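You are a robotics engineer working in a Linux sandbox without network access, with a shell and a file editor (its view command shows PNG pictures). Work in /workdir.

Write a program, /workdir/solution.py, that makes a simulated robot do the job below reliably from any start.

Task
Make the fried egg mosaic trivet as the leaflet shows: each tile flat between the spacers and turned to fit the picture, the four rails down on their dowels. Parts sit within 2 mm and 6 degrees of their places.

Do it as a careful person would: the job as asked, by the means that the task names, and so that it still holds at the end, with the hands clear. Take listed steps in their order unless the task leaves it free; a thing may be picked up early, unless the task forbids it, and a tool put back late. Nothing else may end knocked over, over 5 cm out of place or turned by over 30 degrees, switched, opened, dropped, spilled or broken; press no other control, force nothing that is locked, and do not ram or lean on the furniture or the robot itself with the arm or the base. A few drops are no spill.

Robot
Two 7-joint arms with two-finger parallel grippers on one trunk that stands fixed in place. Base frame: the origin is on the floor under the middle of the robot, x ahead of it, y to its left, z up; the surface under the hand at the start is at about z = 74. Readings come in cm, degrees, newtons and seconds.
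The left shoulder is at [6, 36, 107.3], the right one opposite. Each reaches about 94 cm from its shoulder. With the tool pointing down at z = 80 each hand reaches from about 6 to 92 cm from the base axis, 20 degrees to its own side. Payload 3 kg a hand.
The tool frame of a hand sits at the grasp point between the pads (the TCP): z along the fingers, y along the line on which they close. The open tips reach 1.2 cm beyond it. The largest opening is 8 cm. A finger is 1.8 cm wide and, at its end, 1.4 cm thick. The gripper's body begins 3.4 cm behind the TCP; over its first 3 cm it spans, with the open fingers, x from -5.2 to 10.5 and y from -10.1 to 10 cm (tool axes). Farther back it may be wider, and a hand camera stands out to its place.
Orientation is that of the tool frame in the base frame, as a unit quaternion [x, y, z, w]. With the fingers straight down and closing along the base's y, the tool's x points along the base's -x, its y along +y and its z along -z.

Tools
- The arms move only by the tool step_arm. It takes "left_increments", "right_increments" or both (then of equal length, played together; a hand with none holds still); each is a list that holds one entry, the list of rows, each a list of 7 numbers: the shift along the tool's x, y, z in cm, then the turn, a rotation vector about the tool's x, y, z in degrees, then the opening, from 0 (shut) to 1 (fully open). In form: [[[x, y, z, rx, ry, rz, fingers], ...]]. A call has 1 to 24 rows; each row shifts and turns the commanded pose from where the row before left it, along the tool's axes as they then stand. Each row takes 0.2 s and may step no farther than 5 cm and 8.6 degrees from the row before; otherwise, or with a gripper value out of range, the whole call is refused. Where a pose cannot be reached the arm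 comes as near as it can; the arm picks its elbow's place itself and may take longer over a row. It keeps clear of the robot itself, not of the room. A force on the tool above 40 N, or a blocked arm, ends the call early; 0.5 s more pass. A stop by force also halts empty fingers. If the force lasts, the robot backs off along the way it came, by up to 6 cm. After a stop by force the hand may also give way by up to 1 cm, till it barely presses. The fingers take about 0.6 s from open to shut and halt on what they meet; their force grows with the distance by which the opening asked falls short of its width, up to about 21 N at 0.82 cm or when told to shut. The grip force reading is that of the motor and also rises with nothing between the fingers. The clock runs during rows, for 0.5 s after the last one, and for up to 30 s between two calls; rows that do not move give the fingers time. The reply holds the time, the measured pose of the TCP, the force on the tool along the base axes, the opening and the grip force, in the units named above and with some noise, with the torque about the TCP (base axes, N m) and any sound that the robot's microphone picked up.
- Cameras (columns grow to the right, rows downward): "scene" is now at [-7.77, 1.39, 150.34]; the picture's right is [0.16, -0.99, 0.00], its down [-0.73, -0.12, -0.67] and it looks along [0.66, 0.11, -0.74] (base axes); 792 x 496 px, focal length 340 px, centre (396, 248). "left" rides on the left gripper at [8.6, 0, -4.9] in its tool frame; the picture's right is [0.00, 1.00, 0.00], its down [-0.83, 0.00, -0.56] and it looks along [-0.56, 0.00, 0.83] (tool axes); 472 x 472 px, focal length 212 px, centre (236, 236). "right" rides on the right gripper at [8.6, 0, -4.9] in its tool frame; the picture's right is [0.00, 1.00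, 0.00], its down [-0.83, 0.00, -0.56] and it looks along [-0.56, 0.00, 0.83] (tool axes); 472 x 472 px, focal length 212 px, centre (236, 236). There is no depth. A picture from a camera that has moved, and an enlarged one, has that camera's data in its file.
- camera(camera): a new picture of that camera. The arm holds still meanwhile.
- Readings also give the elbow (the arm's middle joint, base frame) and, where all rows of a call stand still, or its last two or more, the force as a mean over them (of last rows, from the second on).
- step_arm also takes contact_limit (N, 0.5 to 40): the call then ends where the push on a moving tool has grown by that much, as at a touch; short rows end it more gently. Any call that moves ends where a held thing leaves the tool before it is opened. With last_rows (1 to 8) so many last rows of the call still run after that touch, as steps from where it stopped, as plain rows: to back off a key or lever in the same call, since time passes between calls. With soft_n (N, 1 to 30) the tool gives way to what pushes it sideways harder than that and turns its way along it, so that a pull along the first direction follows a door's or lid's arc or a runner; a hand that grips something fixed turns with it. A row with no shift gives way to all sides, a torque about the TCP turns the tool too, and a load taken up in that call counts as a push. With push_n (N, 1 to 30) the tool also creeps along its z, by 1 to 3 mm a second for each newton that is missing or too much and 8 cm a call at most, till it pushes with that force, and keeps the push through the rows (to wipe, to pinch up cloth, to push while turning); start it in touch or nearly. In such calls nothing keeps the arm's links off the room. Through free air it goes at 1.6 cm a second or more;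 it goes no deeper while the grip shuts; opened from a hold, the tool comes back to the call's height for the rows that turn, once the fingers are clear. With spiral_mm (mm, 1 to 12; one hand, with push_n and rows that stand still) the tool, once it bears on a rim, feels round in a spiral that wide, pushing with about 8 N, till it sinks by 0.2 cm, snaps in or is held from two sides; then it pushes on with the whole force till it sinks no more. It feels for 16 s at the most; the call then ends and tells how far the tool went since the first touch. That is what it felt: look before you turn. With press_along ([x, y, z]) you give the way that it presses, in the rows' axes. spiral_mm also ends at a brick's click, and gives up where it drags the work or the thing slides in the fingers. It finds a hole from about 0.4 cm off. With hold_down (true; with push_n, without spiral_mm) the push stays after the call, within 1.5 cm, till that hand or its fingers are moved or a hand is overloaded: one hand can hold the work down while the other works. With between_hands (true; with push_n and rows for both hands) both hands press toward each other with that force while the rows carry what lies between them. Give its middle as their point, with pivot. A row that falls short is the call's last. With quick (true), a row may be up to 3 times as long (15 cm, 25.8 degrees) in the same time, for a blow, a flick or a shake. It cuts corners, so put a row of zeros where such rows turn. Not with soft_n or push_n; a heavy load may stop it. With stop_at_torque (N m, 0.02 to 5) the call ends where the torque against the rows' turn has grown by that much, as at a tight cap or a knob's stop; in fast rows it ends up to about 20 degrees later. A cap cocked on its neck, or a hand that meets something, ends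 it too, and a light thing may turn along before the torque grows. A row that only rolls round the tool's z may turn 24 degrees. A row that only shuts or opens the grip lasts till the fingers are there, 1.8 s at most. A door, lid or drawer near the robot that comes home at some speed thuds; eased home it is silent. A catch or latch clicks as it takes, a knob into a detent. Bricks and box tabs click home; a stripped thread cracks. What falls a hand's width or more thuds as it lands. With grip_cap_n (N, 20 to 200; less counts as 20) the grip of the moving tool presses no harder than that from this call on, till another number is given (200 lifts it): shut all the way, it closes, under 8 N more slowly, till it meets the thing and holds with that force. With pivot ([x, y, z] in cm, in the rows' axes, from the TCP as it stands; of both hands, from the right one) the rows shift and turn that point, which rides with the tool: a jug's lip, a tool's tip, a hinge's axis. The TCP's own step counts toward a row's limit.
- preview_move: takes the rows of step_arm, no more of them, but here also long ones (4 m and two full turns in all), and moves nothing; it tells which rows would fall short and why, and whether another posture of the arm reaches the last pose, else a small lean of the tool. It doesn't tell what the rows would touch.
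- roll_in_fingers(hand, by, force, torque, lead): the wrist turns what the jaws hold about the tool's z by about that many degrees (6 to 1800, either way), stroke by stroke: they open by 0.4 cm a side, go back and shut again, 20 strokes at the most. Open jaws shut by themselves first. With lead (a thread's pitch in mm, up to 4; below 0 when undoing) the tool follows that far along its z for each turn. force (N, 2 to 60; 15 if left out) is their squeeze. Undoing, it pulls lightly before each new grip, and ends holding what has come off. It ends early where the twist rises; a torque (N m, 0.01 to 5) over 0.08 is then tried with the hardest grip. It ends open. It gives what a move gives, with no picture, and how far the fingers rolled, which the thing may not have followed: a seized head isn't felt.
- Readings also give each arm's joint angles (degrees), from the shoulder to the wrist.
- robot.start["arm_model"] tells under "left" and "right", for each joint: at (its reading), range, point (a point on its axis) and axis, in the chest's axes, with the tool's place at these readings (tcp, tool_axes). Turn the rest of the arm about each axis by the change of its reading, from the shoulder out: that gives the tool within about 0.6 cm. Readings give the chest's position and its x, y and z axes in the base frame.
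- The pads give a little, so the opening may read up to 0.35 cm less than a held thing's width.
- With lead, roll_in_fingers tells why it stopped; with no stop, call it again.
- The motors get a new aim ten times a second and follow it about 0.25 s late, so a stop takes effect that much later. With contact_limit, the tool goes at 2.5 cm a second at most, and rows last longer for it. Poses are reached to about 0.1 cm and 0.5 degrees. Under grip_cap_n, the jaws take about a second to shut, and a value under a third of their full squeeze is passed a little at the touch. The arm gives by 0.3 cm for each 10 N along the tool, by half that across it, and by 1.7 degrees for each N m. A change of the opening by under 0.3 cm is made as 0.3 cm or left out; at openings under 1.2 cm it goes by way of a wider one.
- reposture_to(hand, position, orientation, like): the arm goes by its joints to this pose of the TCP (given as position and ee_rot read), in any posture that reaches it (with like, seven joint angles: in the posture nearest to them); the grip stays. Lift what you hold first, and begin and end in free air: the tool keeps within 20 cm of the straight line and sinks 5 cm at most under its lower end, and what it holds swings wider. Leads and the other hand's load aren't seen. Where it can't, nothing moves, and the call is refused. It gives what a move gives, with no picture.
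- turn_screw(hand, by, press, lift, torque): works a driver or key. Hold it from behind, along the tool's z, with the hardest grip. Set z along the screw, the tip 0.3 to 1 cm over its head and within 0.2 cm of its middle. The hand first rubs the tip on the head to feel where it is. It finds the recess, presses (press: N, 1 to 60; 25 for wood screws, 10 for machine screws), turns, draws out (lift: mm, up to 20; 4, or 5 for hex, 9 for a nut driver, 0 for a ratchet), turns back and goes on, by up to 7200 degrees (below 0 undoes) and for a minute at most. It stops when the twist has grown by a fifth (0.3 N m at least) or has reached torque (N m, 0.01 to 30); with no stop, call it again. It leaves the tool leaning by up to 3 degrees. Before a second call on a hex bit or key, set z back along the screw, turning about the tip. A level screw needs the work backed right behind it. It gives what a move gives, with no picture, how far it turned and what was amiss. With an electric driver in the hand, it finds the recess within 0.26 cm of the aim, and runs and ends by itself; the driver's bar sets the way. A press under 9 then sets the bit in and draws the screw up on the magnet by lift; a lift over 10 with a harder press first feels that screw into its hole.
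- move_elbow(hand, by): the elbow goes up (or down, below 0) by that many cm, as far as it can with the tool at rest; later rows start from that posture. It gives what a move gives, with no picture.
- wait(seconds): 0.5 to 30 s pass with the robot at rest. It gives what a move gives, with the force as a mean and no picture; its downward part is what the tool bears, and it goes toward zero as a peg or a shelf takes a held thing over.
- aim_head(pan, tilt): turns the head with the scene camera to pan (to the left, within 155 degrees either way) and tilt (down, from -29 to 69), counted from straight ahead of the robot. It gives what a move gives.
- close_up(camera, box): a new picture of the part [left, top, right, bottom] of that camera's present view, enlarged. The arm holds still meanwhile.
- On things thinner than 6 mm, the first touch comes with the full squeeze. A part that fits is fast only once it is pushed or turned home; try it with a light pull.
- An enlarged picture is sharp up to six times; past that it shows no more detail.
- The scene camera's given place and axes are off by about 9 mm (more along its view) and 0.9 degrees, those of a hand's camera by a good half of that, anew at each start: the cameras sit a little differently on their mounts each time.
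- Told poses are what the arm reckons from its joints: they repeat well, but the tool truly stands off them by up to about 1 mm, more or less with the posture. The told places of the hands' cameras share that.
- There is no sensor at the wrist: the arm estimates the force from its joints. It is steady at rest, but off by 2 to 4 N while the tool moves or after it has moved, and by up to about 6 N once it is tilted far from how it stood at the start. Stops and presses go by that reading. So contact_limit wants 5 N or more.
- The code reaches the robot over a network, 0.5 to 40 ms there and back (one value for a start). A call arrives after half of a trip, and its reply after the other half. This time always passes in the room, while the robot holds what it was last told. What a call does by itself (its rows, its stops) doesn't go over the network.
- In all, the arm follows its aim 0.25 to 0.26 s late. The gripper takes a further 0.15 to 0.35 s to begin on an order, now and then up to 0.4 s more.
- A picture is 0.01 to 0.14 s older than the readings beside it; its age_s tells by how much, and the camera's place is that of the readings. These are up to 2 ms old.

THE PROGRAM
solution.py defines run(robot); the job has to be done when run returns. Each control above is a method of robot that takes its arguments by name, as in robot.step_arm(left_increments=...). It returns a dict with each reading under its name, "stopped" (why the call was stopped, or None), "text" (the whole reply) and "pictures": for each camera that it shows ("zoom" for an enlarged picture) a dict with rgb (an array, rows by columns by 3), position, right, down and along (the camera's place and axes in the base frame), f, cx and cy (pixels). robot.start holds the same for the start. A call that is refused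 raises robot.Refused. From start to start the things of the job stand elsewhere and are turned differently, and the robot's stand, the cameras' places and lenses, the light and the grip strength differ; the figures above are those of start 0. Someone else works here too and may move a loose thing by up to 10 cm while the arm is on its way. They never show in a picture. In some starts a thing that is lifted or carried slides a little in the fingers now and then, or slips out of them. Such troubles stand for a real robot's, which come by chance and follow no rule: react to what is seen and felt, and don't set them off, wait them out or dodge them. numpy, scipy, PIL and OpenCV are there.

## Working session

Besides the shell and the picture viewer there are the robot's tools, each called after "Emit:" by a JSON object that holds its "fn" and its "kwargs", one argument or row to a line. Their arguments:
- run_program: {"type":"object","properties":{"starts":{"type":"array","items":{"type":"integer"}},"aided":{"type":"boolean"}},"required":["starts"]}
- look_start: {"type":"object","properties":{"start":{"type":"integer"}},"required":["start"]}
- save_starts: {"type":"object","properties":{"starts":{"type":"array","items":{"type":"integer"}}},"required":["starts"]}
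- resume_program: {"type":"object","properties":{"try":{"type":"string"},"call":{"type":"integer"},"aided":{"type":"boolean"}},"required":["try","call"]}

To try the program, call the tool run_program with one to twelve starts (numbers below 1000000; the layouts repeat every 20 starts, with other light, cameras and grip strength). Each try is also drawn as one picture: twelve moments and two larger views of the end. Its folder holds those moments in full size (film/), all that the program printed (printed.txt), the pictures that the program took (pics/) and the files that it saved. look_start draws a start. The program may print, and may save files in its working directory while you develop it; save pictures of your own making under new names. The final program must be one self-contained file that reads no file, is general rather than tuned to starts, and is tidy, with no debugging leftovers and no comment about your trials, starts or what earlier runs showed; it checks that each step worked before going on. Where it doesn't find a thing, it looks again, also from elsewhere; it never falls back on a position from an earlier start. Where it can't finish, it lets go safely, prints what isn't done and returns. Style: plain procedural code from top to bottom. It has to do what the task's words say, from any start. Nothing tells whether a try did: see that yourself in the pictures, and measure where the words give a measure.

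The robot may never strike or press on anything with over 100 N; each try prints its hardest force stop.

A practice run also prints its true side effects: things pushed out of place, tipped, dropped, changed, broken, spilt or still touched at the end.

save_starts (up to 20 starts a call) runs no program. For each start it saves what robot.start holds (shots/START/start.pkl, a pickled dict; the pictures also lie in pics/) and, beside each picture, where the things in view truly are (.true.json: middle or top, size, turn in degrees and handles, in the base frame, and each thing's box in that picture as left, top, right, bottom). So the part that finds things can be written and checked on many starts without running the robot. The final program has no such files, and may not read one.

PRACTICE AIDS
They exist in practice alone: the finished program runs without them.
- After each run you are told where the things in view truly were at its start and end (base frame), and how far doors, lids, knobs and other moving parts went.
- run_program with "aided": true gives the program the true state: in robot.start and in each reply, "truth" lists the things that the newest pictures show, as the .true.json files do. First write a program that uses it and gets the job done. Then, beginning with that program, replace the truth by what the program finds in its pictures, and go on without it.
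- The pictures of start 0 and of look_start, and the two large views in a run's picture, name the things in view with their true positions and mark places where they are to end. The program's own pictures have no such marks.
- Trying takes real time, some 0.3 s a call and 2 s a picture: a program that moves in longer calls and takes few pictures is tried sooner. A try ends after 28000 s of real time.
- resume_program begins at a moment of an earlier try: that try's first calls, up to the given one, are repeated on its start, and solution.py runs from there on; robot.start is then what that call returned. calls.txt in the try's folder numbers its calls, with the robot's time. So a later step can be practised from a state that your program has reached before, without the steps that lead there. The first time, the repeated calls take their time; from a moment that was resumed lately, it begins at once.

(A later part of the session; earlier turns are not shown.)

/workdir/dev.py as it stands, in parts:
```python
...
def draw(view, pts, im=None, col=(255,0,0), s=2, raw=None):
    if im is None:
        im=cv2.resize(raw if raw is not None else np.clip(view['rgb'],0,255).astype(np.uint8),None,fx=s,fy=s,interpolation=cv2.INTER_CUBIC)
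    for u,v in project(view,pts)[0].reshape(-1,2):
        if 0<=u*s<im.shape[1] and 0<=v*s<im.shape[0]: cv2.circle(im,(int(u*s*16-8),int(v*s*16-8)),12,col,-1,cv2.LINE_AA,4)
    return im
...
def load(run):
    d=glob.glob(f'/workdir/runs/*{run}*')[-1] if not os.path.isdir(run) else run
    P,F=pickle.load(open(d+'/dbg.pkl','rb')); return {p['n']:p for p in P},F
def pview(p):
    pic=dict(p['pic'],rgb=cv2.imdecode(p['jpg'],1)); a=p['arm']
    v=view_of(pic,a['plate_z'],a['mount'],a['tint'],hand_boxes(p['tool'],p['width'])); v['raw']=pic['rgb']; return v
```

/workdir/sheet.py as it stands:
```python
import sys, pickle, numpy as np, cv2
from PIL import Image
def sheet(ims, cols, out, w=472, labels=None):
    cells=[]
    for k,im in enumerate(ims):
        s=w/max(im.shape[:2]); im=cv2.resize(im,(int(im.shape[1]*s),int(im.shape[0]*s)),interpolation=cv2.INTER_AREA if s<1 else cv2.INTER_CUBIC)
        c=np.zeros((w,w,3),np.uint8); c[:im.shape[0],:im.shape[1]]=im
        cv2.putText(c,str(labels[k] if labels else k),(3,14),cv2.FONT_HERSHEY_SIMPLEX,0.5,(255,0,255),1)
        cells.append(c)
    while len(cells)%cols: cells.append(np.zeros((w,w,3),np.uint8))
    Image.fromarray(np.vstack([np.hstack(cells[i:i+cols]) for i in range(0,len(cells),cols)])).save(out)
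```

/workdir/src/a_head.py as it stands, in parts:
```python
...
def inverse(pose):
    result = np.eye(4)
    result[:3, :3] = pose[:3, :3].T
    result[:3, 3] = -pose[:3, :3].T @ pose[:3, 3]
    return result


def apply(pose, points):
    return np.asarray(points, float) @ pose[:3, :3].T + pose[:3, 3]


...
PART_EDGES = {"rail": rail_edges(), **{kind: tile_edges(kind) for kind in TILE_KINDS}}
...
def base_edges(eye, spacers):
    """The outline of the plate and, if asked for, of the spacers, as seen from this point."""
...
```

```bash
cd /workdir && cat > lg2.sh <<'E'
python /workdir/lg.py "$@" | grep -v -E '^[0-9]+ [lr] [a-z0-9 ]+ c[0-9.]+( off[-0-9.,]+)?( h)+ d[0-9.]+ l[-0-9.]+ ok$' | grep -v -E 'survey hand.* n=[0-9]|travel r=False|carry r=False|pressed height=-?(0|\.0[0-9]) touched=True|it sank and bears|^ ok$'
E
sh lg2.sh '013_*'
```

```text
== 013_start1
    30 get_ready r=True leaflet=[89.01 9.87 -1.40 0 0 -7.00] kinds=cccceeeeeeeerrryyyy
201 r right edge 1 c.78
    209 INJECT at=[2.55 -7.34]
    214 spot_stray centre=[68.89 -6.05] r=[69.03 -6.04 1.20 .40 .02 -170.54] score=1.00 truth=((e, (68.90, -6.20, 76.80), -171.00, 0), (e, (72.20, -.80, 76.40), -89.00, 0))
    251 plan_direct r=None
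    251 plan_relay r=None
    251 plan_clearing r=None
    255 search_mat kind=edge missing=0
297 r near right corner c3.25 off.70,0
    305 INJECT at=[-5.11 -7.59]
    310 spot_stray centre=[61.84 -6.67] r=[62.93 -8.82 1.12 28.53 -48.56 126.78] score=1.00 truth=((c, (62.70, -8.70, 76.90), 145.00, 45))
    310 plan_direct r=None
    310 plan_relay r=None
    310 plan_clearing r=None
    314 search_mat kind=corner missing=0
    314 plan_direct r=None
    314 plan_relay r=None
    314 plan_clearing r=None
    316 search_mat kind=corner missing=0
    316 plan_direct r=None
    316 plan_relay r=None
    316 plan_clearing r=None
    318 search_mat kind=corner missing=0
    318 plan_direct r=None
    318 plan_relay r=None
    318 plan_clearing r=None
    320 end real=579.60
== 013_start13
    30 get_ready r=True leaflet=[89.51 4.24 -1.40 0 0 -3.00] kinds=cccceeeeeeeerrrryyyy
142 l far edge 1 c2.03
    152 sight_held ok=(True, False) held=([-.05 -.20 .09 -1.24 .32 -.78], .90) base=([-.45 .08 -.09 -.22 -.56 .13], .60)
    152 insert r=False
    159 put_back r=True
163 l far edge 1 c2.11
    171 INJECT at=[-2.11 7.55]
    176 spot_stray centre=[66.16 6.89] r=[62.06 9.72 1.00 -27.92 -40.69 -131.90] score=1.00 truth=((e, (70.40, 5.60, 76.40), 3.00, 0))
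    176 plan_direct r=None
    176 plan_relay r=None
    176 plan_clearing r=None
    179 search_mat kind=edge missing=0
    179 plan_direct r=None
    179 plan_relay r=None
    179 plan_clearing r=None
    181 search_mat kind=edge missing=0
    181 plan_direct r=None
    181 plan_relay r=None
    181 plan_clearing r=None
    183 search_mat kind=edge missing=0
    183 plan_direct r=None
    183 plan_relay r=None
    183 plan_clearing r=None
    185 end real=360.20
== 013_start4
    32 get_ready r=True leaflet=[95.43 8.74 -1.40 0 0 8.00] kinds=cccceeeeeeeerrrryyyy
69 l near right yolk c.71
    76 take r=False
99 l far right yolk c8.01
    107 INJECT at=[4.06 4.60]
    112 spot_stray centre=[76.74 17.40] r=[77.60 19.61 1.11 .20 -.32 -18.19] score=.95 truth=((y, (70.50, 15.20, 76.40), 86.00, 0), (y, (74.50, 14.90, 76.40), -2.00, 0))
287 r near right corner c3.10 off.70,0
    295 INJECT at=[-6.62 -7.43]
    300 spot_stray centre=[66.14 5.74] r=[64.72 2.73 .60 -6.41 -62.36 157.70] score=1.00 truth=((c, (64.70, 3.00, 76.40), 169.00, 43))
    300 plan_direct r=None
    303 plan_relay hand=left to=[57.72 -2.21 -.30 0 0 87.10] part=[64.72 2.73] grip=[0 -.92 .69 7.85 -7.85 89.75] cost=9.40
358 l far left corner c6.94 off0,-.70
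    366 INJECT at=[5.99 5.22]
    371 spot_stray centre=[78.78 18.76] r=[77.84 14.79 1.84 1.31 -1.65 -4.12] score=.87 truth=((c, (77.80, 14.80, 77.30), -4.00, 0))
    390 plan_direct r=None
    393 plan_relay hand=right to=[69.67 -2.82 -.30 0 0 -137.86] part=[81.09 -.97] grip=[0 .92 .69 -7.85 -7.85 -89.75] cost=18.04
430 l near rail c1.95
    438 INJECT at=[-9.03 -.78]
    443 spot_stray centre=[63.36 12.73] r=[58.94 13.37 .01 -4.24 -5.12 87.59] score=.95 truth=((f, (58.90, 13.40, 75.40), -92.00, 0))
444 l near rail c1.63 h d.58 l.19 SLOT[.07 0 .23 -.44 -1.03 .28] share=.83 face=1.00
465 l right rail c2.49 h d.65 l.98
    477 spiral left=.26
 SLOT[-.05 -.03 -.21 -.85 .45 .02] share=.82 face=1.00
489 l left rail c11.79 off-7.72,0 lean0,-10 h d.66 l1.08
    501 spiral left=.87
 h d.63 l1.09
    507 spiral left=.80
    515 plan_direct r=None
    516 plan_relay hand=left to=[75.04 29.27 .10 0 0 177.70] part=[85.56 12.36] grip=[0 .28 .72 0 20.38 178.84] cost=14.80
530 l far rail c4.19
    538 INJECT at=[3.78 12.35]
    543 spot_stray centre=[76.67 25.55] r=[81.43 13.73 .09 3.43 2.74 87.70] score=.78 truth=((f, (75.90, 27.20, 75.40), -15.00, 0))
 SLOT[.11 .04 .43 1.81 3.13 3.88] share=.26 face=.02
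    545 settle r=False
    545 plan_direct r=None
    545 plan_relay r=None
    545 plan_clearing r=(left, [81.43 13.73 .09 3.43 2.74 87.70], [-5.58 10.62], 8.45)
    549 slid z=-.05 F=[4.10 -1.40 6.90]
    553 search_base r=[67.09 21.00 -.08 -.05 -.15 7.60]
554 l far rail c3.25 off3.00,0
    562 INJECT at=[11.65 7.46]
    567 spot_stray centre=[74.76 30.73] r=[75.71 23.06 .13 -3.43 -4.44 97.54] score=.64 truth=((f, (74.80, 33.20, 75.60), -3.00, 90))
 SLOT[-.17 .53 -.16 -5.62 -2.66 -2.71] share=.42 face=0
    569 settle r=False
    569 plan_direct r=None
    569 plan_relay r=None
    569 plan_clearing r=(left, [75.71 23.06 .13 -3.43 -4.44 97.54], [-1.59 11.89], 4.97)
    573 slid z=-.08 F=[2.00 1.60 7.60]
    577 search_base r=[66.30 28.21 -.10 -.19 0 10.63]
    578 spot_stray centre=[74.12 34.95] r=[73.87 31.34 2.08 5.52 -2.29 102.75] score=.63 truth=((f, (73.80, 40.30, 75.60), 10, 90))
579 l far rail c1.61
    582 sight_part r=None
    582 take r=False
    586 spot_stray centre=[73.84 31.31] r=[74.93 30.75 -.10 -9.41 -7.68 99.50] score=.59 truth=()
    586 plan_direct r=None
    586 plan_relay r=None
    586 plan_clearing r=(left, [74.93 30.75 -.10 -9.41 -7.68 99.50], [2.78 7.50], 6.53)
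    590 slid z=-1.24 F=[-.80 -6.20 7.50]
    596 spot_stray centre=[77.71 38.25] r=[73.94 31.67 3.33 -6.81 -34.31 98.08] score=.55 truth=((f, (73.80, 40.40, 75.60), 10, 90))
597 l far rail c2.48 off1.50,0
    605 take r=False
    610 spot_stray centre=[74.00 31.67] r=[68.39 20.06 2.00 .72 2.54 9.12] score=.75 truth=()
611 l far rail c4.14 off-4.50,0
    614 take r=False
    620 spot_stray centre=[68.65 19.79] r=[74.53 29.73 .85 28.72 -12.63 119.91] score=.56 truth=((f, (68.70, 19.60, 76.60), 11.00, 0))
621 l far rail c4.10 off4.50,0
    624 sight_part r=None
    624 take r=False
    628 spot_stray centre=[74.57 29.73] r=[68.44 19.97 1.98 .51 2.50 9.36] score=.77 truth=()
629 l far rail c4.85 off-6.00,0
    632 take r=False
    638 spot_stray centre=[68.72 19.57] r=None score=None truth=((f, (68.70, 19.60, 76.60), 11.00, 0))
    641 spot_stray centre=[68.72 19.57] r=[73.32 31.50 3.29 1.57 12.78 96.87] score=.77 truth=((f, (68.70, 19.60, 76.60), 11.00, 0))
642 l far rail c1.88
    645 sight_part r=None
    645 take r=False
    649 spot_stray centre=[73.20 31.59] r=[69.14 18.95 .15 -8.83 -3.53 12.16] score=.69 truth=()
    649 plan_direct r=None
    649 plan_relay r=None
    649 plan_clearing r=(left, [69.14 18.95 .15 -8.83 -3.53 12.16], [7.63 -2.42], 4.37)
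    652 slid z=-1.21 F=[-3.00 2.30 7.10]
    657 spot_stray centre=[76.76 16.53] r=[74.77 30.52 .48 17.92 -23.54 108.52] score=.72 truth=()
658 l far rail c4.92 off6.00,0
    661 sight_part r=None
    661 take r=False
    665 spot_stray centre=[74.80 30.59] r=[74.07 30.64 2.09 14.25 -6.63 106.42] score=.57 truth=()
666 l far rail c1.52
    669 sight_part r=None
    669 take r=False
    673 spot_stray centre=[74.13 30.54] r=[68.44 20.03 2.08 1.01 2.57 9.22] score=.72 truth=()
    675 end real=1273.59
== 013_start9
    15 survey hand=right n=None mount=[-.41 -.22 .54 -.03 -.20 .18] z=76.00 base=[67.42 4.51 0 0 0 -1.63]
    43 get_ready r=True leaflet=[87.03 3.08 -1.40 0 0 3.00] kinds=cccceeeeeeeerrrryyyy
44 l far left yolk c.35
    52 INJECT at=[-.59 7.30]
    57 spot_stray centre=[64.63 13.90] r=[64.87 17.41 .40 -22.54 22.73 85.57] score=1.00 truth=((y, (64.80, 17.20, 76.10), 88.00, 29))
    57 plan_direct r=None
    57 plan_relay r=None
    57 plan_clearing r=(left, [64.87 17.41 .40 -22.54 22.73 85.57], [-1.50 .07], 7.11)
    61 slid z=.88 F=[3.60 0 6.20]
    66 spot_stray centre=[63.38 17.48] r=[63.59 17.78 .30 -18.49 17.34 82.51] score=1.00 truth=((y, (63.60, 17.70, 76.00), 83.00, 23))
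    66 plan_direct r=None
    66 plan_relay r=None
    66 plan_clearing r=(left, [63.59 17.78 .30 -18.49 17.34 82.51], [-.93 1.18], 3.83)
    70 slid z=-.31 F=[1.20 -3.10 5.80]
    75 spot_stray centre=[62.66 18.96] r=[63.09 18.43 -.30 .46 .17 87.53] score=.94 truth=((y, (63.10, 18.50, 75.20), 88.00, 0))
94 l near left yolk c.63
    102 INJECT at=[4.41 11.13]
    107 spot_stray centre=[69.68 17.63] r=[72.11 20.10 .23 29.92 -2.11 176.71] score=1.00 truth=((y, (63.10, 18.50, 75.20), 88.00, 0))
    107 plan_direct r=None
    107 plan_relay r=None
    107 plan_clearing r=(left, [72.11 20.10 .23 29.92 -2.11 176.71], [.01 1.50], 1.60)
    111 slid z=.45 F=[.20 -2.90 6.90]
    116 spot_stray centre=[72.13 21.60] r=[72.22 21.47 .15 28.42 -.04 177.11] score=1.00 truth=()
117 l near right yolk c.36 h d.44 l.28 SLOT[.13 .02 .17 .01 -5.65 .08] share=1.00 face=1.00
    139 slid z=.87 F=[-1.80 1.10 5.90]
145 l near left yolk c2.30
    153 INJECT at=[-2.91 4.07]
    160 spot_stray centre=[62.24 10.75] r=None score=None truth=((y, (67.10, 8.60, 76.40), -1.00, 0))
    163 spot_stray centre=[62.24 10.75] r=[58.41 17.56 .64 -42.52 33.10 97.72] score=1.00 truth=((y, (67.10, 8.60, 76.40), -1.00, 0))
    163 plan_direct r=None
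    163 plan_relay r=None
    163 plan_clearing r=(left, [58.41 17.56 .64 -42.52 33.10 97.72], [-7.75 -1.99], 10.64)
    167 slid z=-1.20 F=[.40 2.00 6.70]
    172 spot_stray centre=[50.66 15.57] r=[57.51 18.49 .49 11.85 29.56 121.37] score=1.00 truth=()
    172 plan_direct r=None
    172 plan_relay r=None
    172 plan_clearing r=(left, [57.51 18.49 .49 11.85 29.56 121.37], [-1.70 2.47], 3.05)
    176 slid z=.57 F=[.70 -2.00 6.50]
    181 spot_stray centre=[55.81 20.96] r=[56.53 20.97 .47 20.98 9.95 124.46] score=1.00 truth=((y, (56.40, 21.00, 76.00), 124.00, 19))
222 l far edge 1 c.43
    230 INJECT at=[6.04 1.96]
    235 spot_stray centre=[71.11 8.39] r=[70.83 11.24 1.34 -16.26 -10.97 -109.41] score=1.00 truth=((e, (70.80, 11.20, 76.90), -110, 17))
314 l near edge 1 c.57
    322 INJECT at=[-6.15 -2.55]
    327 spot_stray centre=[58.81 4.18] r=[58.31 3.04 1.18 0 .12 112.29] score=1.00 truth=((e, (58.30, 3.10, 76.80), 112.00, 0))
347 l right edge 1 c.67
    355 INJECT at=[.41 -7.93]
    360 spot_stray centre=[65.21 -1.39] r=[62.47 -4.97 .32 4.33 25.83 -161.85] score=1.00 truth=((e, (62.50, -4.80, 75.90), -164.00, 18))
457 r near right corner c3.12 off.70,0
    465 INJECT at=[-4.71 -9.31]
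    470 spot_stray centre=[60.84 -3.05] r=[61.78 -5.01 .26 7.47 -19.59 131.47] score=1.00 truth=((c, (61.70, -4.80, 76.00), 134.00, 17))
    470 plan_direct r=None
    471 plan_relay hand=right to=[66.80 -9.54 -.30 0 0 43.60] part=[61.78 -5.01] grip=[.22 0 .69 0 10 0] cost=9.59
506 l far left corner c6.57 off0,-.70
    514 INJECT at=[2.22 -6.61]
    519 spot_stray centre=[67.26 .53] r=[67.26 .28 1.69 -.43 .17 -3.74] score=1.00 truth=((c, (67.20, .40, 77.30), -3.00, 0))
544 r near rail c2.28
    552 INJECT at=[-5.51 -12.51]
    557 spot_stray centre=[59.22 -5.79] r=[60.44 -10.75 .01 -3.92 -1.58 42.81] score=1.00 truth=()
558 r near rail c1.65
    567 INJECT at=[-9.01 -.80]
    572 spot_stray centre=[56.17 5.91] r=[57.43 2.62 2.23 5.85 5.16 79.71] score=.98 truth=((f, (52.30, 5.00, 75.40), -92.00, 0))
596 l right rail c2.23
    604 INJECT at=[.63 7.86]
    609 spot_stray centre=[65.95 14.30] r=[66.16 18.21 1.49 -9.42 5.08 89.71] score=1.00 truth=((f, (66.10, 18.20, 76.90), -90, 10))
610 l right rail c1.62 h d.77 l1.07
    623 spiral left=.31
    634 plan_direct r=None
    635 plan_relay hand=left to=[58.64 -9.29 .10 0 0 -1.40] part=[52.43 4.98] grip=[0 .28 .72 0 20.38 178.84] cost=9.82
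649 l far rail c1.51
    658 INJECT at=[-2.45 -11.85]
    663 spot_stray centre=[62.29 -5.23] r=[60.72 -7.26 .09 1.01 5.24 164.82] score=1.00 truth=((f, (60.70, -7.20, 75.40), 165.00, 0), (f, (65.70, -2.40, 76.60), -1.00, 0))
664 l far rail c1.57
    672 INJECT at=[4.94 -3.76]
    677 spot_stray centre=[69.95 2.67] r=[67.13 .18 2.38 -6.74 .10 28.98] score=1.00 truth=((f, (67.20, .20, 77.80), -151.00, 4), (f, (65.70, -2.40, 76.60), -1.00, 0))
678 l far rail c1.61 h d.73 l.32 SLOT[-.11 -.03 .22 .36 .55 .19] share=.89 face=1.00
    698 plan_direct r=None
    699 plan_relay hand=left to=[62.66 -9.35 .10 0 0 -1.50] part=[80.42 4.21] grip=[0 .28 .72 0 20.38 178.84] cost=10.16
713 l left rail c1.51
    722 INJECT at=[-1.77 -9.32]
    727 spot_stray centre=[63.07 -2.68] r=[56.04 6.02 2.05 2.57 -4.69 89.07] score=.92 truth=((f, (62.90, -7.10, 75.40), 177.00, 0), (f, (65.70, -2.40, 76.60), -1.00, 0))
728 l left rail c3.34 off3.00,0
    731 take r=False
    735 spot_stray centre=[56.04 6.01] r=[62.81 -7.17 .03 .18 2.28 177.16] score=1.00 truth=()
736 l left rail c1.94
    744 INJECT at=[-.78 8.91]
    749 spot_stray centre=[64.51 15.46] r=[64.33 14.80 2.13 -2.07 14.25 167.56] score=.98 truth=((f, (64.40, 14.70, 77.50), -11.00, 14))
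750 l left rail c1.52 h d.62 l.86
    763 spiral left=.18
 SLOT[.05 .08 .15 -.46 -1.05 .44] share=.87 face=1.00
    776 end real=1391.98
```

```bash
cd /workdir && cat > multi.py <<'E'
exec(open('/workdir/dev.py').read())
ims=[];lab=[];C={}
for a in sys.argv[1:]:
    run,n=a.split(':')[:2]; n=int(n)
    if run not in C: C[run]=load(run)
    P,F=C[run]; n=max(k for k in P if k<=n); v=pview(P[n]); im=cv2.resize(v['raw'],None,fx=2,fy=2,interpolation=cv2.INTER_CUBIC)
    for f in [f for f in F if f['n']==n][-1:] if a.endswith(':f') else ():
        pts=base_edges(apply(inverse(f['pose']),v['camera'][:3,3]),True)[:,:3] if f['kind']=='base' else PART_EDGES[f['kind']][:,:3]
        draw(v,apply(f['pose'],pts),im,(255,0,0) if f['share']>.5 else (255,0,255))
    ims.append(im); lab.append(f'{run[-7:]} {n}')
c=min(len(ims),3 if len(ims) in(3,5,6,9) else 2 if len(ims)<=4 else 4)
sheet(ims,c,'/workdir/tmp/a.png',{1:800,2:620,3:480,4:380}[c],lab)
E
python multi.py 013_start1:309 013_start13:175 013_start13:151:f 013_start4:542 013_start4:566 013_start9:162; grep -A3 -B3 "take r=False" runs/013_start4/log.txt | head -8 | cut -c1-250
```

```text
  68  105.2 slot name=near left yolk tile off=[0.04 -0.01 -0.05 -0.28 -0.03 -0.97] share=1.00 face=1.00
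  69  105.2 plan_direct hand=left to=near right yolk tile part=[60.07 36.62] grip=[0.00 0.00 0.77 0.00 -0.00 90.00] cost=0.71
  71  110.7 sight_part r=[0.02 0.01 -0.02 -0.05 0.00 0.32]
  76  117.2 take r=False
  81  121.2 plan_direct hand=left to=near right yolk tile part=[67.55 34.20] grip=[0.00 0.00 0.77 0.00 -0.00 90.00] cost=0.24
  83  123.8 sight_part r=[0.00 0.04 -0.02 -0.03 0.00 -0.31]
  91  133.9 sight_held ok=(True, True) held=([-0.04 0.03 0.05 1.02 -0.35 0.26], 1.00) base=([0.04 -0.03 -0.06 -0.12 0.00 -0.03], 0.94)
--
```

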